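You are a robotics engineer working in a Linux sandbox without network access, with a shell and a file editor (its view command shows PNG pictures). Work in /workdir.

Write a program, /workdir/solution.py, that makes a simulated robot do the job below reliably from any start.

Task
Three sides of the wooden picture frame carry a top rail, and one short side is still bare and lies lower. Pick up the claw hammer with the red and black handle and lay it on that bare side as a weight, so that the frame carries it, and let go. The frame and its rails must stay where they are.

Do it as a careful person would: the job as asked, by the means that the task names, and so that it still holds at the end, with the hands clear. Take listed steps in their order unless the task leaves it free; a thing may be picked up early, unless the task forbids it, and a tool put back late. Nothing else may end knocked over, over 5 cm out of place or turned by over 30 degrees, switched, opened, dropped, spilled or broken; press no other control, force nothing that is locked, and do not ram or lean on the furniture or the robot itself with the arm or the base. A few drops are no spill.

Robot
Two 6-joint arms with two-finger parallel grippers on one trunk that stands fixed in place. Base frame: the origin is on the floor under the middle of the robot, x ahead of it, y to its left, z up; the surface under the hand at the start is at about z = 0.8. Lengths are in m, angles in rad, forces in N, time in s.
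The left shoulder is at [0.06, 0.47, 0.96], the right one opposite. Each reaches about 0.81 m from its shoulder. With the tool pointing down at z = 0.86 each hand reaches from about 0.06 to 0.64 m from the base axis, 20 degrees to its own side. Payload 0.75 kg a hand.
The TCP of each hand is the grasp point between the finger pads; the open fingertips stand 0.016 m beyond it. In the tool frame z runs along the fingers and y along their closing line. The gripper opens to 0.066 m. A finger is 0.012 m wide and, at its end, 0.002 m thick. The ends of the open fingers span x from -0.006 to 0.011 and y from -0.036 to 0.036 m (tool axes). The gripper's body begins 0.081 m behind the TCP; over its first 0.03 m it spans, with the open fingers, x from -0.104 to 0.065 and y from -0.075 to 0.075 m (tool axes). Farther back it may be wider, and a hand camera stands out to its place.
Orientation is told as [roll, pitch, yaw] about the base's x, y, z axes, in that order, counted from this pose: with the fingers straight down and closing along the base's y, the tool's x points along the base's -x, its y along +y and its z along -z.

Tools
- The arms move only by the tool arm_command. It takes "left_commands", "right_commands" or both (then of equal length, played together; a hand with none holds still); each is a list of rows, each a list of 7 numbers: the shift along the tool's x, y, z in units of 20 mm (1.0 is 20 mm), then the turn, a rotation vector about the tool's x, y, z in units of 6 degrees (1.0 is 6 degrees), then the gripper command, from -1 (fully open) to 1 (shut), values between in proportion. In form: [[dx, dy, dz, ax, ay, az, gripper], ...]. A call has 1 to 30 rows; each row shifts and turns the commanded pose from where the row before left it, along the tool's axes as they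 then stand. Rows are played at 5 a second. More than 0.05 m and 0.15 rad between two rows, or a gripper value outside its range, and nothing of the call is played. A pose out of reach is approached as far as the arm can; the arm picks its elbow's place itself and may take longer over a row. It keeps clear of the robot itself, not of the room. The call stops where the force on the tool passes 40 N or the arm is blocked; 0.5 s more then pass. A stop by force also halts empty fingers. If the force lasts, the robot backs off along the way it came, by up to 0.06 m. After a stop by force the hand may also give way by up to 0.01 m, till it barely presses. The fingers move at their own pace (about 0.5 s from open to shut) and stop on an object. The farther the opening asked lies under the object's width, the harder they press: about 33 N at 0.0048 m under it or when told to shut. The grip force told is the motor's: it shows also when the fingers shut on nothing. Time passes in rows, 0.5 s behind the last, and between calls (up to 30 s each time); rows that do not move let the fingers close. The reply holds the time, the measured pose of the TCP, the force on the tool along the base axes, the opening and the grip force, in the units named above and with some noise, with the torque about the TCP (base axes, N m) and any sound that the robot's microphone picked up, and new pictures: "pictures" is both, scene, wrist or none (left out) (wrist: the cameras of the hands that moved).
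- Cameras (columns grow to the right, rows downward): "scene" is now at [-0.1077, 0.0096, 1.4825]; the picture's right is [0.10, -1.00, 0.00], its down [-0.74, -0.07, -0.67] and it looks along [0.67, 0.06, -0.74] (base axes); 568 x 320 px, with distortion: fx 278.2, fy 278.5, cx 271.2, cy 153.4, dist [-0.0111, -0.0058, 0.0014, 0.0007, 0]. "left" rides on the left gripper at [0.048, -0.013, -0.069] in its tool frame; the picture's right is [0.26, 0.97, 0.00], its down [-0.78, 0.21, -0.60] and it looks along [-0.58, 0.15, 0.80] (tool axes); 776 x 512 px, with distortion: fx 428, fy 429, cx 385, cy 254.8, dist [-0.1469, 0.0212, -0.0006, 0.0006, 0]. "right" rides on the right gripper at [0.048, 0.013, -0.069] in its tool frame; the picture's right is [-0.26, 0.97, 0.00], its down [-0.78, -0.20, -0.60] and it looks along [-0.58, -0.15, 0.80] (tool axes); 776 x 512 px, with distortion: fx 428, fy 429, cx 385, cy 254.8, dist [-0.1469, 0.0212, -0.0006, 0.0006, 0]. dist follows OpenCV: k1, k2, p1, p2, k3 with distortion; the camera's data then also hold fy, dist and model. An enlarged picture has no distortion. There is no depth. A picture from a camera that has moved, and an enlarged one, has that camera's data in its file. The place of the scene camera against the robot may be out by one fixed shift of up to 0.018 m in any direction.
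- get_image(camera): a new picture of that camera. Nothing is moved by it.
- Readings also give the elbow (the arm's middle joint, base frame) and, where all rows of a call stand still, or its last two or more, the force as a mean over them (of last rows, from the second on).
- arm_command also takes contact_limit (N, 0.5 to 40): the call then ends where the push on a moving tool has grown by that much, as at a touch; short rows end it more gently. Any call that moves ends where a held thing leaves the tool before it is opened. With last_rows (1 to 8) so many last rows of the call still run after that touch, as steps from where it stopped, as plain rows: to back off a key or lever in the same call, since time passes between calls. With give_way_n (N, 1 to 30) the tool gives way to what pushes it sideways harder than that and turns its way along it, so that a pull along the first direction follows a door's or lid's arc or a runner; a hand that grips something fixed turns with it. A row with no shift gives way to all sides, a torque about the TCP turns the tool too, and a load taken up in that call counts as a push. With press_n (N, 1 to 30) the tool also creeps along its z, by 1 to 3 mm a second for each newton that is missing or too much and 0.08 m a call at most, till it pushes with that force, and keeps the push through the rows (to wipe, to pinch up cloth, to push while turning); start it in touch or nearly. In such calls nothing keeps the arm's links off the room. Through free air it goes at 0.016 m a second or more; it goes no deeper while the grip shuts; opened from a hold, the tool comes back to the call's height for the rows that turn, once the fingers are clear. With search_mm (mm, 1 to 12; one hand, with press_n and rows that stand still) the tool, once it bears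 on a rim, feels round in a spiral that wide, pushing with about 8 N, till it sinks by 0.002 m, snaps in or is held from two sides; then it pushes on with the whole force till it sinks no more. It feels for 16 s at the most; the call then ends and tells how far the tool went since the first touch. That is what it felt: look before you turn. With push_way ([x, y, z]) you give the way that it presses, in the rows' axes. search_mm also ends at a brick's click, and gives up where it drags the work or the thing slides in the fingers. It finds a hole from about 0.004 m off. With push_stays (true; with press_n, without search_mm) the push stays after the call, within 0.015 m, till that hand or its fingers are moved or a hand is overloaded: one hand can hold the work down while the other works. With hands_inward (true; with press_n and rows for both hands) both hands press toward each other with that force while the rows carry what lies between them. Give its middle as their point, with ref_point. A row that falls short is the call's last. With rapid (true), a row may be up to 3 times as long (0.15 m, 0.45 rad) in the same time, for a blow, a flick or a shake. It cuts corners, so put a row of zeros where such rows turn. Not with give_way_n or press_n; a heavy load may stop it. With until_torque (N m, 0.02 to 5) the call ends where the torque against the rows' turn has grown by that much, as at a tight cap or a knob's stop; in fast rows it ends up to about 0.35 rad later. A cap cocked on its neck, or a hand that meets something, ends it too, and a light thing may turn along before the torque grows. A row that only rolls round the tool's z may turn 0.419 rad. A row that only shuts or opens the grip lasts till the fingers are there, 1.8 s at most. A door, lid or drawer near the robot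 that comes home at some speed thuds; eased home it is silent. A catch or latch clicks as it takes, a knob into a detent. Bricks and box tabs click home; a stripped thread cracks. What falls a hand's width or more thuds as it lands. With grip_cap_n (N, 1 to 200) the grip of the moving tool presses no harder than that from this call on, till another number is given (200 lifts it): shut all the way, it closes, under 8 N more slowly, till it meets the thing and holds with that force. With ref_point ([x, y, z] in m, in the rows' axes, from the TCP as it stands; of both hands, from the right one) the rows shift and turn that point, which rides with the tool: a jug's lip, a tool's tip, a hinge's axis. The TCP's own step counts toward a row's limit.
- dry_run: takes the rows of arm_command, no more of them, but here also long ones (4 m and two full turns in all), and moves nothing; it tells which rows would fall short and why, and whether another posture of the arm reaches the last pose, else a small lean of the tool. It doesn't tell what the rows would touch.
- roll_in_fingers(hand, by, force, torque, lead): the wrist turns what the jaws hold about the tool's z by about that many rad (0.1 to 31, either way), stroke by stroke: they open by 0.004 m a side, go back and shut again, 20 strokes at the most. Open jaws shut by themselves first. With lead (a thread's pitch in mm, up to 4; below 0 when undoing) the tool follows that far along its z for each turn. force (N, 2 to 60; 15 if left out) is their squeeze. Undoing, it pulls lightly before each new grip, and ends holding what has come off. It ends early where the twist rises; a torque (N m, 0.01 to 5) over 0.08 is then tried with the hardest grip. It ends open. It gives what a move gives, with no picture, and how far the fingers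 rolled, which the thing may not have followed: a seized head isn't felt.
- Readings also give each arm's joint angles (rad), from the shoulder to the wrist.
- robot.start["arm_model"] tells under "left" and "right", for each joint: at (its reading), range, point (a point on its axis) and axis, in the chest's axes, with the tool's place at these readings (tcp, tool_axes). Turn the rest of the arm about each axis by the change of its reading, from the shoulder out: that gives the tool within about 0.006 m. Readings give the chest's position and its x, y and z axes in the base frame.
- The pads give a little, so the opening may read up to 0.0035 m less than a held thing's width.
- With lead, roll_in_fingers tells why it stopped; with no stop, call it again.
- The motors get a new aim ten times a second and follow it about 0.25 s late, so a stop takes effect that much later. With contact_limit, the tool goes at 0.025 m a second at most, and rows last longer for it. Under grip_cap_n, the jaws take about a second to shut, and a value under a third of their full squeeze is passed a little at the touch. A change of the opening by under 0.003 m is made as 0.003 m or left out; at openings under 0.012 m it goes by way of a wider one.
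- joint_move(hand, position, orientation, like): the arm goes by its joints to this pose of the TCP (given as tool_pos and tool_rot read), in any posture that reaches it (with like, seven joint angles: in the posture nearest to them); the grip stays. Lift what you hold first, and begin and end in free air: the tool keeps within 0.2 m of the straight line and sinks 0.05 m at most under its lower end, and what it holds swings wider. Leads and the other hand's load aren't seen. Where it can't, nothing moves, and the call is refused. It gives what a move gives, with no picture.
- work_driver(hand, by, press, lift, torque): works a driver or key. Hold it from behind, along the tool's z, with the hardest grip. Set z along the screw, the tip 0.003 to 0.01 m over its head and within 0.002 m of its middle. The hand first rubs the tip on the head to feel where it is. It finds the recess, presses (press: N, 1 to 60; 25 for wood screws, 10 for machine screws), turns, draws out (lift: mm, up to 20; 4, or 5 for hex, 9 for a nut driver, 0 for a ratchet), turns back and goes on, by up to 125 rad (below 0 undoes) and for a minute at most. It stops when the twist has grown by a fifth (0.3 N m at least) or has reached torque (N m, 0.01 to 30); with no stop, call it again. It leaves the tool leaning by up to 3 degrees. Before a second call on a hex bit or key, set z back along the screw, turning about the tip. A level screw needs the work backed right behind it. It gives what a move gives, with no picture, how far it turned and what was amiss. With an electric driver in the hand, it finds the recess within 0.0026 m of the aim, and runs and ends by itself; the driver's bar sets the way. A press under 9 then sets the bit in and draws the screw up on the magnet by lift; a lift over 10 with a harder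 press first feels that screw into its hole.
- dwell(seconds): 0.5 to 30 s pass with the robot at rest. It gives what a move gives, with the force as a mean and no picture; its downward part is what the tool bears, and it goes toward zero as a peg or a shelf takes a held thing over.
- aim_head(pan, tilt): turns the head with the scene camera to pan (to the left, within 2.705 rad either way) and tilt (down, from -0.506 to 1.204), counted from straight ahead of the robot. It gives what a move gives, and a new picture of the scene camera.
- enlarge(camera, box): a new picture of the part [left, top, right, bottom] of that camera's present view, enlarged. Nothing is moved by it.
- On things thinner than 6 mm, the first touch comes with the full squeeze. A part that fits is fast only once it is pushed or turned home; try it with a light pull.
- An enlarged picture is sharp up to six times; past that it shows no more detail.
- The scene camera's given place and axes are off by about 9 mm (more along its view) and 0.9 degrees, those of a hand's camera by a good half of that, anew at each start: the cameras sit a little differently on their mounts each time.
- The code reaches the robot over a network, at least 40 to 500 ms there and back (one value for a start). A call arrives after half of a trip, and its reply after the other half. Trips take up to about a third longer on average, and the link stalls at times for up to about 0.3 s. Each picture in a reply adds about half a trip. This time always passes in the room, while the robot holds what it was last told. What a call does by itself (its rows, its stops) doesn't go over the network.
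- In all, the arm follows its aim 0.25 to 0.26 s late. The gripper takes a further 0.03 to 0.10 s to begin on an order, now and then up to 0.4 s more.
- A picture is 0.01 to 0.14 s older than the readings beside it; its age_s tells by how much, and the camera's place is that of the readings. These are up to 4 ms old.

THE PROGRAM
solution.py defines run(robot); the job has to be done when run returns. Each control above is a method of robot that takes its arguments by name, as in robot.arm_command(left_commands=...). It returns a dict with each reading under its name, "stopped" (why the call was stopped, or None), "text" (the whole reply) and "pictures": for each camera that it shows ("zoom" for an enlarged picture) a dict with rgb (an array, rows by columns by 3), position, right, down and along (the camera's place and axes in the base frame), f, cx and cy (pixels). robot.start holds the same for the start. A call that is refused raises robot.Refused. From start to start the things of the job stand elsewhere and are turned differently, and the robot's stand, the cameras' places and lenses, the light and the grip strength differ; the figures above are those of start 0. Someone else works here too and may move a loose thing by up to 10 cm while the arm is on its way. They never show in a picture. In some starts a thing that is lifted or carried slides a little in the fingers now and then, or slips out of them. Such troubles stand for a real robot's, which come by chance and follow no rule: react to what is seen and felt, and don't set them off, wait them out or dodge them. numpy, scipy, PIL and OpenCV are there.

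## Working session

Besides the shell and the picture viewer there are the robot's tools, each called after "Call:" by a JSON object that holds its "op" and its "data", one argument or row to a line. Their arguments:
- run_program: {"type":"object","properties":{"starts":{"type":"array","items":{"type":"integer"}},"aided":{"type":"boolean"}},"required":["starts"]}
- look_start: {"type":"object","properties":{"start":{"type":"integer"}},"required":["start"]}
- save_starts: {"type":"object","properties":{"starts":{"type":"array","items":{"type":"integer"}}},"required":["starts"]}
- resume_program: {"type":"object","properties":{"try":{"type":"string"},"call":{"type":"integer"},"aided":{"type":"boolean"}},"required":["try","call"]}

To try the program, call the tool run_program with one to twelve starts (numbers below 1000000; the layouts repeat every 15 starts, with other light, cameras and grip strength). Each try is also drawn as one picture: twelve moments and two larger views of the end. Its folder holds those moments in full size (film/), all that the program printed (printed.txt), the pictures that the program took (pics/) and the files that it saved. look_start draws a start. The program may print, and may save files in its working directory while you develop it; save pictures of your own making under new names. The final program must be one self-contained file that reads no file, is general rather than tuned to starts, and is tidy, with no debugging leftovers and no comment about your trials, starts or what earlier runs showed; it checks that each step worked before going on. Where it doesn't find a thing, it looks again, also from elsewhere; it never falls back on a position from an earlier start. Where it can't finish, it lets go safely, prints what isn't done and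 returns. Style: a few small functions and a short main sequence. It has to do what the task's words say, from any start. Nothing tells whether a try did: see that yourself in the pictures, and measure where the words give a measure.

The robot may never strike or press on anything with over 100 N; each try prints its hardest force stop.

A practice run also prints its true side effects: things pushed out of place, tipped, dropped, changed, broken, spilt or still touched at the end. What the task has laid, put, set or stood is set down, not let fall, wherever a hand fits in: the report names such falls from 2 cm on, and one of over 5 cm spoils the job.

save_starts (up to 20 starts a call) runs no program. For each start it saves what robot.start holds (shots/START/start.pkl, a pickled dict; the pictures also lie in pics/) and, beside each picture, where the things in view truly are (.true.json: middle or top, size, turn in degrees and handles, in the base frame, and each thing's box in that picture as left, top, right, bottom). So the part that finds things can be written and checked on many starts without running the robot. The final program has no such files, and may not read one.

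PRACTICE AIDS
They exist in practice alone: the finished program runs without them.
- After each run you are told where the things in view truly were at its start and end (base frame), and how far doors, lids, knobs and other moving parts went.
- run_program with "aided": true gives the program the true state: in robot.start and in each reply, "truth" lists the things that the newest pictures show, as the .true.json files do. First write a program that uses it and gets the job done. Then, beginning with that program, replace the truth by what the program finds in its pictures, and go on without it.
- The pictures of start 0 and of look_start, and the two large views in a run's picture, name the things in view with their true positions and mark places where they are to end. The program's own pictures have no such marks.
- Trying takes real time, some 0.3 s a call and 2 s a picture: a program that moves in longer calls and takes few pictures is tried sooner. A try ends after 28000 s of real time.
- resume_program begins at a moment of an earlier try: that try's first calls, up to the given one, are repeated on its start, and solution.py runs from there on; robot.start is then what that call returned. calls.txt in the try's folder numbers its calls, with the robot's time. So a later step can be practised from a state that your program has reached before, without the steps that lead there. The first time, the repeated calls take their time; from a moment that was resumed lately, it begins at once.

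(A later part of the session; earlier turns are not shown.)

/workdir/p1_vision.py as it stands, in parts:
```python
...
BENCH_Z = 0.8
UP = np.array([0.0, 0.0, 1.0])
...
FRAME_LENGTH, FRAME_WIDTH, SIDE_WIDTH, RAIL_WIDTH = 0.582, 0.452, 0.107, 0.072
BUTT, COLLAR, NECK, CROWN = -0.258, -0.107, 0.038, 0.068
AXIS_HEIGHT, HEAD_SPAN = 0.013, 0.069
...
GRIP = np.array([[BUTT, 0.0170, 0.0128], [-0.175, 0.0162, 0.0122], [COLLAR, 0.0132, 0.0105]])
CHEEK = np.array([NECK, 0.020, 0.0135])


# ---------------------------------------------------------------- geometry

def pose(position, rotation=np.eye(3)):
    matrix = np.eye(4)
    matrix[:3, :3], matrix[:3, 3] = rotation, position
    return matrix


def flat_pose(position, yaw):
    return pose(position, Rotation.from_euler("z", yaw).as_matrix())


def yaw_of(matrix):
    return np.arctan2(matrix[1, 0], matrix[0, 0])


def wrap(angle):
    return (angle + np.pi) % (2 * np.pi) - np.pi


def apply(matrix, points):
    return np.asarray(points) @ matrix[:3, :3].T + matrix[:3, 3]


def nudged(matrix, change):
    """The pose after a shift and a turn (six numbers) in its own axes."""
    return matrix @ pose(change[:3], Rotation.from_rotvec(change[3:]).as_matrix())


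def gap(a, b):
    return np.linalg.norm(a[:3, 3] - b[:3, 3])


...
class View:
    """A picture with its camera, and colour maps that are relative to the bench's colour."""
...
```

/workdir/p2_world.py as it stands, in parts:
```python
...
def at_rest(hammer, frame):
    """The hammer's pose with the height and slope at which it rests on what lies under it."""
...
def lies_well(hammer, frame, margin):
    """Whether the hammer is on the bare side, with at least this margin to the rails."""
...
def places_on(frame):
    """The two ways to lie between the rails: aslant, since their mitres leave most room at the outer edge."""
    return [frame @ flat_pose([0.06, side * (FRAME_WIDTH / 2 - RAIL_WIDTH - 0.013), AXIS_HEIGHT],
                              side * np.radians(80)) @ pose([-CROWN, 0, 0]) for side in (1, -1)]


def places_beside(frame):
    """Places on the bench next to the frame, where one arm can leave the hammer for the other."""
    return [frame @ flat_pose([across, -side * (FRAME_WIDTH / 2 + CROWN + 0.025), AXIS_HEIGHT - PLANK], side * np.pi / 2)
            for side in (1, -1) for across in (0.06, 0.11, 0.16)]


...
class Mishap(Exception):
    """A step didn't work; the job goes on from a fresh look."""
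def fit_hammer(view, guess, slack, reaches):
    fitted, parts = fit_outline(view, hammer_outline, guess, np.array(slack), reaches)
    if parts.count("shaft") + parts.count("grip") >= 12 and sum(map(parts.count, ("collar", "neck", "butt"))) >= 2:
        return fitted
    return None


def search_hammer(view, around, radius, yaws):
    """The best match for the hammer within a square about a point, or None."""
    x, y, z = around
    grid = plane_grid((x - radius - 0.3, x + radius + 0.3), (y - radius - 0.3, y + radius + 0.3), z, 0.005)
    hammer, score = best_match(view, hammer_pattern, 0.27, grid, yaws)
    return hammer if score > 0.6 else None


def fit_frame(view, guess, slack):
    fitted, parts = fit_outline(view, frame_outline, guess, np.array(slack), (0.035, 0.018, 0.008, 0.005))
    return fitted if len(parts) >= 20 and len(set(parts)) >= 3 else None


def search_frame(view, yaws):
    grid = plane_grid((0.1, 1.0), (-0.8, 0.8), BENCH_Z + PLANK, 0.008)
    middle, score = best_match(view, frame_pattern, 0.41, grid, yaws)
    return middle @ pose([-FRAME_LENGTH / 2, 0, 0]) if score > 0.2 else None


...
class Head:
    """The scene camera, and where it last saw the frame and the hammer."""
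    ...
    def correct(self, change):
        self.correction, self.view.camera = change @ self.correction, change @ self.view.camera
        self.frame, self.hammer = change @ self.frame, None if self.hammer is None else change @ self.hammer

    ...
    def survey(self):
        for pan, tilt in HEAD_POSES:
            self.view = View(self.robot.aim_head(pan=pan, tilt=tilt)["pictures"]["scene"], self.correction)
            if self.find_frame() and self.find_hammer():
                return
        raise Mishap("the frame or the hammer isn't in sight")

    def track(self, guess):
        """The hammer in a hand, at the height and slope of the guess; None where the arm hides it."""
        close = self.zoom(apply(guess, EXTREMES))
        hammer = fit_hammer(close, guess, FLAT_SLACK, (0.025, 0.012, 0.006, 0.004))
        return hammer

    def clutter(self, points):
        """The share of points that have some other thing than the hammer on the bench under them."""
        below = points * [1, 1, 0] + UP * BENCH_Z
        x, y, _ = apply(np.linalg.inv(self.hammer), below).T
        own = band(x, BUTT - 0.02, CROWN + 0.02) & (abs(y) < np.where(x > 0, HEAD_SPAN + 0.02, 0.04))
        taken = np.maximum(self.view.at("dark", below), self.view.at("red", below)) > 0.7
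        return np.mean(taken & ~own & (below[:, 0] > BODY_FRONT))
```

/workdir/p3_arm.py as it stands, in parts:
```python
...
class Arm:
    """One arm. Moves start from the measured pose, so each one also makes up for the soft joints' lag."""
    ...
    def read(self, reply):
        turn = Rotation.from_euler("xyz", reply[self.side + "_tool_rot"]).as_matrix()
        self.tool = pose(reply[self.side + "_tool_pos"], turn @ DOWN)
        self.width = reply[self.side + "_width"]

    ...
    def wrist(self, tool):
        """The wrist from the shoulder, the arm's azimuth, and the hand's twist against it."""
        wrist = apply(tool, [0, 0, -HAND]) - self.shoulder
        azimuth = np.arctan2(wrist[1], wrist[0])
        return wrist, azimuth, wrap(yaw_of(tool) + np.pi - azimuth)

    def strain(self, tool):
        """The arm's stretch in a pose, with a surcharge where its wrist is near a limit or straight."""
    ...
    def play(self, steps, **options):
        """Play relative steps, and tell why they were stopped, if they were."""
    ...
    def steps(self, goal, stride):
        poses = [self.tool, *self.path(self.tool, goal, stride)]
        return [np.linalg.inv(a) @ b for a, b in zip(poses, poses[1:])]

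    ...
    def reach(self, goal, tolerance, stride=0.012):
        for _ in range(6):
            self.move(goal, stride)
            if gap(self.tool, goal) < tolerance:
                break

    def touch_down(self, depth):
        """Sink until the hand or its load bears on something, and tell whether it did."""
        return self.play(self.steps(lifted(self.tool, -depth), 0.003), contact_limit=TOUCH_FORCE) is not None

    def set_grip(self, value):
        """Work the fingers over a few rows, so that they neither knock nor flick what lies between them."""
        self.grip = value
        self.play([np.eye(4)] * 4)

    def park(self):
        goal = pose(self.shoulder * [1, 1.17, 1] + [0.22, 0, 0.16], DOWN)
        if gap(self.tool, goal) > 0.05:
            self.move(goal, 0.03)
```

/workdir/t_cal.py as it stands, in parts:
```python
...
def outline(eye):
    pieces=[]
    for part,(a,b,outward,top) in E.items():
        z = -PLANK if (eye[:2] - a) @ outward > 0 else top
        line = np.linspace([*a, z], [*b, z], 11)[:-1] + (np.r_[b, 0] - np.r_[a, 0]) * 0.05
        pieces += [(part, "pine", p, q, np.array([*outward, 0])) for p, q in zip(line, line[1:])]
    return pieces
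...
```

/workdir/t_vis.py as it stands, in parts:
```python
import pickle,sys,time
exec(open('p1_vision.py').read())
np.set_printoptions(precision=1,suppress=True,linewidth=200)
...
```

```bash
cd /workdir && python3 - <<'E'
s=open('p1_vision.py').read()
s=s.replace('''CHEEK = np.array([NECK, 0.020, 0.0135])
''','''CHEEK = np.array([NECK, 0.020, 0.0135])
MIDDLE = np.array([(BUTT + CROWN) / 2, 0, 0])
EXTREMES = np.array([[BUTT, -0.017, 0], [BUTT, 0.017, 0], [NECK, HEAD_SPAN, 0], [CROWN, 0.03, 0], [CROWN, 0, 0],
                     [CROWN, -0.03, 0], [CROWN, -HEAD_SPAN, 0]])
FRAME_CORNERS = np.array([[x, y * FRAME_WIDTH / 2, 0] for x in (0, FRAME_LENGTH) for y in (-1, 1)])

OPEN, SHUT = -1.0, 1.0
DOWN = np.diag([-1.0, 1.0, -1.0])
HAND, FULL_STRETCH, BODY_FRONT = 0.2, 0.606, 0.2
HAND_POINTS = np.array(list(itertools.product((-0.05, 0, 0.05), np.linspace(-0.08, 0.08, 9), np.linspace(-0.2, -0.06, 6))))
SHAFT_WIDTHS = (0.012, 0.03)
TOUCH_FORCE = 8.0
CARRY_Z = BENCH_Z + 0.068
HEAD_POSES = ((0.0, 0.9), (-0.35, 0.9), (0.35, 0.9), (0.0, 0.7))

# How far a fit may stray from its guess: shifts in m, then turns in rad.
FIXED = 1e-6
FLAT_SLACK = (0.02, 0.02, FIXED, FIXED, FIXED, 0.1)
HAND_SLACK = (0.02, 0.02, 0.008, FIXED, 0.04, 0.1)
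HELD_SLACK = (0.02, 0.002, 0.003, FIXED, 0.1, 0.02)
''')
s=s.replace('''def gap(a, b):''','''def lifted(matrix, height):
    return pose(UP * height) @ matrix


def gap(a, b):''')
open('p1_vision.py','w').write(s)
E
cat > p4_job.py <<'E'


# ---------------------------------------------------------------- planning

def grasp_pose(facing, lean):
    """The tool in hammer axes: pads astride the balance point, leaning toward the head (1) or the butt (-1)."""
    turn = Rotation.from_euler("yz", [np.pi - lean, 0 if facing > 0 else np.pi])
    return pose([0, 0, 0], turn.as_matrix()) @ pose([0, 0, -0.01])


def carry_path(arm, hammer, place, grasp):
    """The hammer's poses on its way to above a place: level, turning about its middle, clear of the robot."""
    start, goal = (flat_pose([*end[:2, 3], CARRY_Z], yaw_of(end)) @ grasp for end in (hammer, place))
    hold = np.linalg.inv(grasp)
    path = [tool @ hold for tool in (start, *arm.path(start, goal, 0.045, apply(hold, MIDDLE)))]
    return [pose([max(0, BODY_FRONT - apply(step, EXTREMES)[:, 0].min()), 0, 0]) @ step for step in path]


def easiest_move(arms, head, hammer, places):
    """The cost, arm, grasp and place of the easiest way to take the hammer to one of the places."""
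    moves = []
    for arm, facing, lean, place in itertools.product(arms, (1, -1), (0.1, 0.3, 0.49), places):
        grasp = grasp_pose(facing, lean)
        path = [hammer, *carry_path(arm, hammer, place, grasp)]
        crowding = head.clutter(apply(hammer @ grasp, HAND_POINTS)) + 3 * head.clutter(apply(place, FOOTPRINT))
        cost = max(arm.strain(step @ grasp) for step in path) + 0.3 * crowding + 0.0005 * len(path) - 0.005 * lean
        moves.append((cost, arm, grasp, place))
    return min(moves, key=lambda move: move[0])


def plan(arms, head):
    """The next move: onto the frame if an arm gets there at ease, else to a place where the other takes over."""
    goals = places_on(head.frame)
    moves = [easiest_move(arms, head, head.hammer, goals)]
    for stop in places_beside(head.frame):
        cost, *move = easiest_move(arms, head, head.hammer, [stop])
        if cost < moves[0][0]:
            moves.append((max(cost, easiest_move(arms, head, stop, goals)[0]) + 0.02 + 0.01 * cost, *move))
    return min(moves, key=lambda move: move[0])[1:]


# ---------------------------------------------------------------- handling

class Load:
    """The hammer in a hand, which that hand's camera watches for sliding."""

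    def __init__(self, arm, hammer, frame):
        self.arm = arm
        self.sight = self.look(np.linalg.inv(arm.tool) @ hammer, HAND_SLACK)
        self.hold = np.linalg.inv(arm.tool) @ at_rest(arm.tool @ self.sight, frame)

    def look(self, guess, slack):
        hammer = fit_hammer(self.arm.view(), self.arm.tool @ guess, slack, (0.012, 0.006, 0.003, 0.002))
        return guess if hammer is None else np.linalg.inv(self.arm.tool) @ hammer

    def watch(self):
        sight = self.look(self.sight, HELD_SLACK)
        self.hold, self.sight = self.hold @ np.linalg.inv(self.sight) @ sight, sight

    def hammer(self):
        return self.arm.tool @ self.hold

    def locate(self, head, guess):
        """Let the scene camera tell where the hammer is; False if it can't."""
        seen = head.track(guess)
        if seen is not None:
            self.hold = np.linalg.inv(self.arm.tool) @ seen
        return seen is not None

    def move(self, hammer, tolerance=np.inf):
        self.arm.reach(hammer @ np.linalg.inv(self.hold), tolerance)


def anchor(arm, head):
    """Take out the scene camera's offset against the arms, by a look at the frame with a hand's camera."""
    arm.reach(head.frame @ pose([0, 0, 0.24], DOWN), 0.02, 0.03)
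    view = arm.view()
    frame = search_frame(view, yaw_of(head.frame) + np.radians(np.arange(-10, 11, 2)))
    frame = None if frame is None else fit_frame(view, frame, [0.03] * 3 + [0.1] * 3)
    if frame is not None:
        eye = view.camera[:3, 3]
        head.correct(pose((eye - apply(head.frame @ np.linalg.inv(frame), eye)) * [1, 1, 0]))


def sight_hammer(view, expected, frame):
    """The hammer in a hand camera's picture, near where it is expected."""
    hammer = search_hammer(view, expected[:3, 3], 0.05, yaw_of(expected) + np.radians(np.arange(-20, 21, 2)))
    if hammer is not None:
        hammer = fit_hammer(view, at_rest(hammer, frame), HAND_SLACK, (0.02, 0.01, 0.005, 0.003))
    return hammer


def check_unmoved(hammer, expected, limit):
    if hammer is None or gap(hammer, expected) > limit or abs(wrap(yaw_of(hammer) - yaw_of(expected))) > 0.2:
        raise Mishap("the hammer isn't where it was seen")
    return hammer


def pick_up(arm, head, grasp):
    facing = np.sign(grasp[0, 2])
    arm.reach(head.hammer @ pose([-0.085 * facing, 0, 0.125]) @ grasp_pose(facing, 0.05), 0.02, 0.03)
    hammer = check_unmoved(sight_hammer(arm.view(), head.hammer, head.frame), head.hammer, 0.04)
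    arm.reach(lifted(hammer @ grasp, 0.05), 0.01)
    hammer = check_unmoved(fit_hammer(arm.view(), hammer, HAND_SLACK, (0.02, 0.01, 0.005, 0.003)), hammer, 0.025)
    for height in (0.038, 0.027, 0.017):
        arm.move(lifted(hammer @ grasp, height), 0.006)
    arm.touch_down(arm.tool[2, 3] - (hammer @ grasp)[2, 3] + 0.02)
    if gap(arm.tool, hammer @ grasp) > 0.018:
        raise Mishap("the fingers didn't come down astride the shaft")
    arm.set_grip(SHUT)
    if not SHAFT_WIDTHS[0] < arm.width < SHAFT_WIDTHS[1]:
        raise Mishap("the fingers didn't close on the shaft")
    return Load(arm, nudged(hammer, [0, (np.linalg.inv(hammer) @ arm.tool)[1, 3], 0, 0, 0, 0]), head.frame)


def carry(load, place):
    path = carry_path(load.arm, load.hammer(), place, np.linalg.inv(load.hold))
    load.move(path[0], 0.008)
    for number, step in enumerate(path[1:]):
        if number % 2 == 0:
            load.watch()
        load.move(step)


def set_down(load, head, place):
    """Steer the hammer onto its place, and try again if it comes down too near a rail."""
    on_frame = lies_well(place, head.frame, 0)
    for _ in range(3):
        for height in (CARRY_Z - place[2, 3], 0.03, 0.02):
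            load.watch()
            load.locate(head, load.hammer())
            load.move(lifted(place, height), 0.004)
        if not load.arm.touch_down(0.05):
            raise Mishap("the hammer didn't come to rest on anything")
        load.locate(head, at_rest(load.hammer(), head.frame))
        if not on_frame or lies_well(load.hammer(), head.frame, 0.005):
            return
        load.move(lifted(load.hammer(), 0.03), 0.008)
    load.arm.touch_down(0.05)


def let_go(arm):
    """Open the hand, never in the air, and take it straight up."""
    if arm.grip == SHUT:
        for opening in (-0.1, OPEN):
            arm.set_grip(opening)
    arm.play(arm.steps(lifted(arm.tool, max(0, BENCH_Z + 0.15 - arm.tool[2, 3])), 0.01))


def shift_hammer(arm, head, grasp, place):
    try:
        load = pick_up(arm, head, grasp)
        carry(load, place)
        set_down(load, head, place)
    except Mishap:
        if arm.grip == SHUT and arm.width > SHAFT_WIDTHS[0]:
            arm.touch_down(arm.tool[2, 3] - BENCH_Z + 0.02)
        raise
    finally:
        let_go(arm)


def run(robot):
    arms, head = [Arm(robot, side) for side in ("left", "right")], Head(robot)
    anchored = False
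    for _ in range(12):
        try:
            for arm in arms:
                arm.park()
            head.survey()
            if lies_well(head.hammer, head.frame, 0.001):
                print("Done: the hammer lies on the frame's bare side.")
                return
            if not anchored:
                arm = min(arms, key=lambda arm: np.linalg.norm(arm.shoulder - head.frame[:3, 3]))
                anchor(arm, head)
                arm.park()
                anchored = True
            arm, grasp, place = plan(arms, head)
            shift_hammer(arm, head, grasp, place)
        except (Mishap, robot.Refused) as mishap:
            print(f"Looking again: {mishap}.")
    print("Not done: the hammer doesn't lie on the frame's bare side.")
E
python3 - <<'E'
s=open('/workdir/p1_vision.py').read()
s=s.replace('''FRAME_CORNERS =''','''FOOTPRINT = np.array([[x, y, 0] for x in np.linspace(BUTT, CROWN, 23) for y in np.linspace(-0.06, 0.06, 9)
                      if x > 0.02 or abs(y) < 0.035])
FRAME_CORNERS =''')
open('/workdir/p1_vision.py','w').write(s)
E
cat > dev.py <<'E'


# ================================================================ development only
import pickle, time
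np.set_printoptions(precision=1, suppress=True, linewidth=220)
LOG = []
TRUTH = {}

def _true_hammer():
    t = TRUTH.get('claw hammer')
    if not t: return None
    return flat_pose(t['centre'], np.radians(t['yaw'])) @ pose([0.095, -0.0035, 0])

def _true_frame():
    t = TRUTH.get('frame front side')
    return t and flat_pose(t['top'], np.radians(t['yaw'] + 90)) @ pose([-0.040, 0, 0])

def _fmt(T):
    if T is None: return 'None'
    return '(%.0f %.0f %.0f y%.1f p%.1f)' % (*(T[:3, 3] * 1000), np.degrees(yaw_of(T)), np.degrees(np.arcsin(T[2, 0])))

def _th():
    t = TRUTH.get('claw hammer')
    return 'TRUE %s tilt %s z%s' % (_fmt(_true_hammer()), t['tilt'], t['foot_top_z']) if t else ''

class Spy:
    def __init__(self, robot):
        self._r = robot; self.start = robot.start; self.Refused = robot.Refused; self.n = 0; self.last = robot.start
        self.note(robot.start)
    def note(self, reply):
        for t in reply.get('truth') or []: TRUTH[t['name']] = t
    def __getattr__(self, name):
        def call(**k):
            r = getattr(self._r, name)(**k); self.n += 1; self.note(r)
            if r.get('pictures'):
                for c, p in r['pictures'].items():
                    LOG.append(dict(n=self.n, cam=c, pic=p, truth=dict(TRUTH), tool={s: (self.last[s + '_tool_pos'], self.last[s + '_tool_rot']) for s in ('left', 'right')}))
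            if 'left_tool_pos' in r: self.last = r
            if name == 'arm_command':
                s = 'left' if 'left_commands' in k else 'right'
                print('   #%d t%.0f %s %dr %s p' % (self.n, r['time'], s[0], len(k[s + '_commands']), 'CL' if 'contact_limit' in k else ''), np.array(r[s + '_tool_pos']) * 1000, 'F', np.array(r[s + '_contact_force']), 'w%.1f g%.0f' % (r[s + '_width'] * 1000, r[s + '_grip_force']), _th(), ('STOP ' + r['stopped']) if r['stopped'] else '',
                      [l for l in r['text'].split('\n') if 'sound' in l.lower() or 'heard' in l.lower()] or '')
            return r
        return call

def _wrap(owner, name, show):
    f = getattr(owner, name) if owner else globals()[name]
    def g(*a, **k):
        out = f(*a, **k); print(name, show(out, *a)); return out
    if owner: setattr(owner, name, g)
    else: globals()[name] = g

def _fo(out, view, outline, guess, slack, reaches):
    parts = [str(p) for p in out[1]]
    if LOG: LOG[-1].setdefault('fits', []).append((outline.__name__, view.camera, guess, out[0]))
    return '%s %s -> %s %s' % (outline.__name__[:5], _fmt(guess), _fmt(out[0]), {p: parts.count(p) for p in dict.fromkeys(parts)})
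_wrap(None, 'fit_outline', _fo)
_wrap(None, 'best_match', lambda out, *a: '%s %.2f' % (_fmt(out[0]), out[1]))
_wrap(None, 'anchor', lambda out, arm, head: 'frame %s true %s' % (_fmt(head.frame), _fmt(_true_frame())))
_wrap(Head, 'survey', lambda out, h: 'frame %s true %s hammer %s %s' % (_fmt(h.frame), _fmt(_true_frame()), _fmt(h.hammer), _th()))
_wrap(None, 'plan', lambda out, arms, head: '%s facing %d lean %.2f to %s strain %.3f %.3f' % (out[0].side, np.sign(out[1][0, 2]), np.arccos(-out[1][2, 2]), _fmt(out[2]), out[0].strain(head.hammer @ out[1]), out[0].strain(out[2] @ out[1])))
_wrap(Load, 'watch', lambda out, l: 'hammer %s sight %s %s' % (_fmt(l.hammer()), np.r_[l.sight[:3, 3] * 1000, np.degrees(np.arcsin(l.sight[2, 0]))], _th()))
_wrap(Load, 'locate', lambda out, l, *a: '%s hammer %s %s' % (out, _fmt(l.hammer()), _th()))
_move = Arm.move
def _m(self, goal, stride=0.012):
    _move(self, goal, stride)
    print('      err', (self.tool - goal)[:3, 3] * 1000, np.degrees(Rotation.from_matrix(self.tool[:3, :3] @ goal[:3, :3].T).as_rotvec()), 'D %.3f' % np.linalg.norm(self.wrist(self.tool)[0]))
Arm.move = _m
_run = run
def run(robot):
    try:
        _run(Spy(robot))
    finally:
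        pickle.dump(LOG, open('log.pkl', 'wb'))
        H, F = _true_hammer(), _true_frame()
        if H is not None and F is not None:
            local = np.linalg.inv(F) @ H
            a, b, _ = apply(local, EXTREMES).T; side = FRAME_WIDTH / 2 - abs(b)
            print('FINAL', _fmt(local), 'clear', np.maximum(side - RAIL_WIDTH, (side - a) / np.sqrt(2)) * 1000, _th())
E
cat > make.sh <<'E'
#!/bin/bash
cd /workdir
cat p1_vision.py p2_world.py p3_arm.py p4_job.py > core.py
if [ "$1" = dev ]; then cat core.py dev.py > solution.py; else cp core.py solution.py; fi
python3 -m py_compile solution.py && wc -l solution.py
E
chmod +x make.sh && ./make.sh dev
cat > t_plan.py <<'E'
import pickle,time
exec(open('core.py').read())
class R: pass
for i in (0,1,2,3,4,6,7,9,10,11,12,13):
    L=pickle.load(open(f'runs/005_start{i}/log.pkl','rb')); Tr={t['name']:t for t in L['truth']}
    r=R(); r.start=pickle.load(open(f'shots/{i}/start.pkl','rb'))
    arms=[Arm(r,s) for s in ('left','right')]; h=Head(r); h.view=View(L['scene'])
    t=Tr['claw hammer']; h.hammer=flat_pose(t['centre'], np.radians(t['yaw'])) @ pose([0.095, -0.0035, 0])
    t=Tr['frame front side']; h.frame=flat_pose(t['top'], np.radians(t['yaw'] + 90)) @ pose([-0.040, 0, 0])
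    H=search_hammer(h.view,[0.4,0,0.813],0.45,np.radians(np.arange(0,360,4)))
    h.view.camera=pose((h.hammer-H)[:3,3])@h.view.camera
    t0=time.time()
    for k in range(3):
        arm,g,p=plan(arms,h)
        print(i,arm.side,int(np.sign(g[0,2])),'%.2f'%np.arccos(-g[2,2]),p[:2,3].round(3),'%.0f'%np.degrees(yaw_of(p)),'strain %.3f %.3f'%(arm.strain(h.hammer@g),arm.strain(p@g)),'max %.3f'%max(arm.strain(s@g) for s in carry_path(arm,h.hammer,p,g)),'clutter %.3f %.3f'%(h.clutter(apply(h.hammer@g,HAND_POINTS)),h.clutter(apply(p,FOOTPRINT))),'t %.1f'%(time.time()-t0))
        if lies_well(p,h.frame,0.01): break
        h.hammer=p
E
python3 t_plan.py
```

```text
756 solution.py
0 right -1 0.10 [ 0.33  -0.104] 88 strain 0.450 0.477 max 0.487 clutter 0.000 0.000 t 0.2
0 left -1 0.49 [0.332 0.29 ] 78 strain 0.549 0.450 max 0.556 clutter 0.000 0.000 t 0.4
1 right 1 0.49 [ 0.28  -0.054] 88 strain 0.450 0.450 max 0.450 clutter 0.000 0.000 t 0.2
1 left -1 0.49 [0.282 0.34 ] 78 strain 0.482 0.450 max 0.489 clutter 0.000 0.000 t 0.4
2 right -1 0.49 [0.327 0.092] -82 strain 0.450 0.545 max 0.550 clutter 0.006 0.000 t 0.2
3 right 1 0.49 [ 0.28  -0.054] 88 strain 0.547 0.450 max 0.554 clutter 0.000 0.000 t 0.2
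3 left -1 0.49 [0.282 0.34 ] 78 strain 0.481 0.450 max 0.489 clutter 0.000 0.000 t 0.3
4 right 1 0.49 [ 0.28  -0.104] 88 strain 0.450 0.450 max 0.450 clutter 0.000 0.000 t 0.2
4 left -1 0.49 [0.282 0.29 ] 78 strain 0.526 0.450 max 0.533 clutter 0.000 0.000 t 0.3
6 right 1 0.49 [ 0.28  -0.054] 88 strain 0.511 0.450 max 0.518 clutter 0.000 0.000 t 0.2
6 left -1 0.49 [0.282 0.34 ] 78 strain 0.481 0.450 max 0.489 clutter 0.000 0.000 t 0.4
7 right -1 0.10 [ 0.28  -0.104] 88 strain 0.451 0.450 max 0.462 clutter 0.000 0.000 t 0.2
7 left -1 0.49 [0.282 0.29 ] 78 strain 0.526 0.450 max 0.533 clutter 0.000 0.000 t 0.4
9 right -1 0.49 [0.327 0.092] -82 strain 0.450 0.544 max 0.550 clutter 0.000 0.000 t 0.2
10 right 1 0.49 [ 0.28  -0.104] 88 strain 0.536 0.450 max 0.543 clutter 0.000 0.000 t 0.2
10 left -1 0.49 [0.282 0.29 ] 78 strain 0.526 0.450 max 0.533 clutter 0.000 0.000 t 0.4
11 right 1 0.49 [ 0.28  -0.104] 88 strain 0.539 0.450 max 0.546 clutter 0.000 0.000 t 0.2
11 left -1 0.49 [0.282 0.29 ] 78 strain 0.526 0.450 max 0.533 clutter 0.000 0.000 t 0.4
12 right 1 0.49 [ 0.28  -0.104] 88 strain 0.492 0.450 max 0.500 clutter 0.000 0.000 t 0.2
12 left -1 0.49 [0.282 0.29 ] 78 strain 0.526 0.450 max 0.533 clutter 0.000 0.000 t 0.4
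13 right -1 0.49 [0.277 0.092] -82 strain 0.450 0.520 max 0.526 clutter 0.000 0.000 t 0.2
```

Call:
{"op": "run_program", "data": {
  "starts": [1,2],
  "aided": true
}}

```text
start 1: the program ran to its end; ended at 191 s after 99 calls; force stops 0; side effects: none; picture: runs/006_start1/film.png
truly, at the start (base frame, m): claw hammer middle [0.3, -0.217, 0.813], turned -89.0 degrees; frame front side top [0.271, 0.266, 0.813], turned -92.0 degrees; long mitred rail middle [0.513, 0.065, 0.819], turned -2.0 degrees; picture frame middle [0.526, 0.255, 0.806], turned -90.0 degrees; sheet sander switch middle [0.531, -0.513, 0.969], slid to 0.0 (shut 0.0, open 0.01); long mitred rail middle [0.538, 0.443, 0.819], turned 177.0 degrees
truly, at the end (base frame, m): claw hammer middle [0.3, -0.217, 0.813], turned -89.0 degrees; frame front side top [0.271, 0.266, 0.813], turned -92.0 degrees; pliers middle [0.284, -0.52, 0.808], turned -52.0 degrees; knotty offcut middle [0.27, 0.605, 0.806], turned -89.0 degrees; belt sander plug middle [0.343, 0.707, 0.812], turned 162.0 degrees; sheet sander middle [0.525, -0.52, 0.883], turned 52.0 degrees; rear paper clamp middle [0.469, -0.553, 0.819], turned to -0.0 degrees (shut 0.0, open 70.0); long mitred rail middle [0.513, 0.065, 0.819], turned -2.0 degrees; long mitred rail middle [0.538, 0.443, 0.819], turned 177.0 degrees; belt sander cord middle [0.461, 0.781, 0.809]
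truly, parts that move: sheet sander switch slides from 0 (shut) to 10 (open) mm: 0 at the start, 0 to 0 on the way, 0 at the end; rear paper clamp turns from 0 (shut) to 70 (open) degrees: -0 at the start, -0 to -0 on the way, -0 at the end; front paper clamp turns from 0 (shut) to 70 (open) degrees: -0 at the start, -0 to -0 on the way, -0 at the end
1 p-0.0) 0.77
fit_outline hamme (306 -338 813 y-89.1 p0.0) -> (302 -326 819 y-88.8 p-1.7) {'shaft': 19, 'neck': 2}
   #89 t174 r 10r  p [ 307.5 -313.   878. ] F [1.2 1.5 5.9] w66.0 g0 TRUE (298 -312 813 y-89.0 p0.0) tilt 1 z[0.798, 0.828]  
      err [6.  9.  0.5] [ 1.  -0.4  0.3] D 0.358
   #90 t175 r 2r  p [ 300.7 -323.6  872.6] F [ 6.4  7.1 -2.4] w66.0 g0 TRUE (298 -312 813 y-89.0 p0.0) tilt 1 z[0.798, 0.828]  
      err [-0.8 -1.6 -4.9] [-0.5  0.5 -0. ] D 0.349
fit_outline hamme (302 -326 819 y-88.8 p-1.7) -> (304 -317 822 y-89.3 p-0.7) {'shaft': 6, 'neck': 3}
   #92 t178 r 8r  p [ 297.7 -327.9  943.6] F [-0.5 -0.5 -9.5] w66.0 g0 TRUE (298 -312 813 y-89.0 p0.0) tilt 1 z[0.798, 0.828]  
Looking again: the hammer isn't where it was seen.
   #93 t182 r 18r  p [ 276.1 -549.3 1122.9] F [ -8.    3.3 -11.1] w66.0 g0 TRUE (298 -312 813 y-89.0 p0.0) tilt 1 z[0.798, 0.828]  
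      err [-3.9  0.4  3.1] [ 1.6 -1.  -0.1] D 0.429
best_match (508 248 813 y-2.2 p-0.0) 0.63
fit_outline frame (217 259 813 y-2.2 p0.0) -> (227 259 813 y-2.2 p-0.0) {'front': 9, 'near': 8, 'far': 9, 'left': 9, 'right': 9}
best_match (295 -325 813 y-88.0 p0.0) 1.27
fit_outline hamme (295 -325 813 y-88.0 p0.0) -> (291 -323 813 y-88.9 p-0.0) {'shaft': 20, 'grip': 10, 'collar': 3, 'neck': 3, 'butt': 3}
fit_outline hamme (291 -323 813 y-88.9 p0.0) -> (291 -323 813 y-88.9 p-0.0) {'shaft': 20, 'grip': 11, 'collar': 3, 'neck': 3, 'butt': 3}
fit_outline hamme (291 -323 813 y-88.9 p0.0) -> (291 -323 813 y-89.2 p-0.0) {'shaft': 20, 'grip': 7, 'collar': 3, 'neck': 3, 'butt': 3}
survey frame (227 259 813 y-2.2 p-0.0) true (231 267 813 y-2.0 p0.0) hammer (291 -323 813 y-89.2 p-0.0) TRUE (298 -312 813 y-89.0 p0.0) tilt 1 z[0.798, 0.828]
plan right facing 1 lean 0.49 to (275 -62 813 y87.8 p0.0) strain 0.450 0.450
   #97 t190 r 15r  p [ 292.3 -242.5  943.3] F [-7.9 -9.6 -1.5] w66.0 g0 TRUE (298 -312 813 y-89.0 p0.0) tilt 1 z[0.798, 0.828]  
      err [ 2.2 -5.2 -4.7] [-1.   0.3  0.2] D 0.382
best_match (306 -338 813 y-89.2 p-0.0) 0.70
fit_outline hamme (306 -338 813 y-89.2 p0.0) -> (301 -327 819 y-89.0 p-2.1) {'shaft': 20, 'neck': 1}
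   #99 t191 r 1r  p [ 292.9 -241.7  946.3] F [-5.1 -6.  -7.1] w66.0 g0 TRUE (298 -312 813 y-89.0 p0.0) tilt 1 z[0.798, 0.828]  
Looking again: the hammer isn't where it was seen.
Not done: the hammer doesn't lie on the frame's bare side.
FINAL (87 -577 0 y-87.0 p0.0) clear [-106.7 -129.4 -384.2 -380.4 -360.3 -340.2 -314.1] TRUE (298 -312 813 y-89.0 p0.0) tilt 1 z[0.798, 0.828]

start 2: the program ran to its end; ended at 120 s after 74 calls; force stops 0; side effects: none; picture: runs/006_start2/film.png
truly, at the start (base frame, m): claw hammer middle [0.309, -0.309, 0.813], turned -88.0 degrees; frame front side top [0.321, 0.166, 0.813], turned -92.0 degrees; sheet sander switch middle [0.581, -0.613, 0.969], slid to 0.0 (shut 0.0, open 0.01); sheet sander middle [0.575, -0.62, 0.883], turned 52.0 degrees; pliers middle [0.334, -0.62, 0.808], turned -52.0 degrees; front paper clamp middle [0.631, -0.51, 0.819], turned to -0.0 degrees (shut 0.0, open 70.0); rear paper clamp middle [0.519, -0.653, 0.819], turned to -0.0 degrees (shut 0.0, open 70.0); long mitred rail middle [0.563, -0.035, 0.819], turned -2.0 degrees; picture frame middle [0.576, 0.155, 0.806], turned -90.0 degrees
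truly, at the end (base frame, m): claw hammer middle [0.327, 0.19, 0.826], turned -83.0 degrees; frame front side top [0.321, 0.166, 0.813], turned -92.0 degrees; knotty offcut middle [0.32, 0.505, 0.806], turned -89.0 degrees; pliers middle [0.334, -0.62, 0.808], turned -52.0 degrees; belt sander plug middle [0.393, 0.607, 0.812], turned 162.0 degrees; sheet sander switch middle [0.581, -0.613, 0.969], slid to 0.0 (shut 0.0, open 0.01); black dust bag middle [0.316, 0.792, 0.819]; rear paper clamp middle [0.519, -0.653, 0.819], turned to -0.0 degrees (shut 0.0, open 70.0); belt sander cord middle [0.51, 0.681, 0.809]; sheet sander middle [0.575, -0.62, 0.883], turned 52.0 degrees
truly, parts that move: sheet sander switch slides from 0 (shut) to 10 (open) mm: 0 at the start, 0 to 0 on the way, 0 at the end; front paper clamp turns from 0 (shut) to 70 (open) degrees: -0 at the start, -0 to -0 on the way, -0 at the end; rear paper clamp turns from 0 (shut) to 70 (open) degrees: -0 at the start, -0 to -0 on the way, -0 at the end
collar': 3, 'neck': 2}
watch hammer (330 93 856 y-82.5 p-0.2) sight [ 12.3   2.8  12.9 -26.8] TRUE (332 94 852 y-83.0 p0.0) tilt 7 z[0.829, 0.875]
fit_outline hamme (330 93 856 y-82.5 p-0.2) -> (329 93 856 y-82.3 p-0.2) {'shaft': 9, 'grip': 10, 'butt': 2}
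locate True hammer (329 93 856 y-82.3 p-0.2) TRUE (332 94 852 y-83.0 p0.0) tilt 7 z[0.829, 0.875]
   #65 t103 r 2r  p [333.5  99.9 861.6] F [-3.  -6.9 -1.9] w23.6 g33 TRUE (332 93 840 y-83.0 p0.0) tilt 6 z[0.816, 0.864]  
      err [-0.4 -1.  -1.8] [-0.5  0.4 -0. ] D 0.563
   #66 t105 r 17r CL p [334.8 102.2 852. ] F [ 0.8  1.  -0.9] w23.6 g33 TRUE (333 95 830 y-83.0 p0.0) tilt 6 z[0.805, 0.855] STOP stopped in row 7 (right hand): the force on the tool changed by as much as was asked; the commanded pose now lies on the row's line, as far along as the tool got 
fit_outline hamme (330 94 826 y-82.6 p0.0) -> (335 97 826 y-81.7 p-0.0) {'shaft': 6, 'grip': 6, 'butt': 3}
locate True hammer (335 97 826 y-81.7 p-0.0) TRUE (333 95 830 y-83.0 p0.0) tilt 6 z[0.805, 0.855]
   #68 t107 r 4r  p [334.1 101.8 852.5] F [ -9.9 -15.1  -1. ] w36.7 g0 TRUE (335 95 826 y-83.0 p0.0) tilt 1 z[0.811, 0.841]  
   #69 t109 r 4r  p [334.2 102.3 852.8] F [ -8.5 -11.9  -0.1] w65.5 g0 TRUE (335 95 826 y-83.0 p0.0) tilt 1 z[0.811, 0.841]  
   #70 t112 r 10r  p [332.8 100.8 926. ] F [-0.2 -0.3 -8.2] w65.5 g0 TRUE (335 95 826 y-83.0 p0.0) tilt 1 z[0.811, 0.841]  
   #71 t117 r 24r  p [ 270.8 -557.5 1117.4] F [ -8.    5.9 -10.6] w65.5 g0 TRUE (335 95 826 y-83.0 p0.0) tilt 1 z[0.811, 0.841]  
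      err [-9.2 -7.4 -2.6] [ 3.6 -1.8 -0.3] D 0.423
best_match (572 152 813 y-2.4 p-0.0) 0.60
fit_outline frame (281 164 813 y-2.4 p0.0) -> (285 169 813 y-2.4 p0.0) {'front': 9, 'near': 8, 'far': 9, 'left': 9, 'right': 9}
best_match (335 100 813 y-84.0 p0.0) 1.06
fit_outline hamme (335 100 826 y-84.0 p0.0) -> (333 98 826 y-82.8 p0.0) {'shaft': 20, 'grip': 12, 'collar': 2, 'neck': 3, 'butt': 3}
fit_outline hamme (333 98 826 y-82.8 p0.0) -> (333 98 826 y-82.9 p0.0) {'shaft': 20, 'grip': 11, 'collar': 1, 'neck': 3}
fit_outline hamme (333 98 826 y-82.9 p0.0) -> (333 98 826 y-82.9 p0.0) {'shaft': 18, 'grip': 10, 'collar': 1, 'neck': 3}
survey frame (285 169 813 y-2.4 p0.0) true (281 167 813 y-2.0 p0.0) hammer (333 98 826 y-82.9 p0.0) TRUE (335 95 826 y-83.0 p0.0) tilt 1 z[0.811, 0.841]
Done: the hammer lies on the frame's bare side.
FINAL (57 -70 13 y-81.0 p0.0) clear [31.5  4.  57.1 21.3 16.7 32.8 55.7] TRUE (335 95 826 y-83.0 p0.0) tilt 1 z[0.811, 0.841]
```

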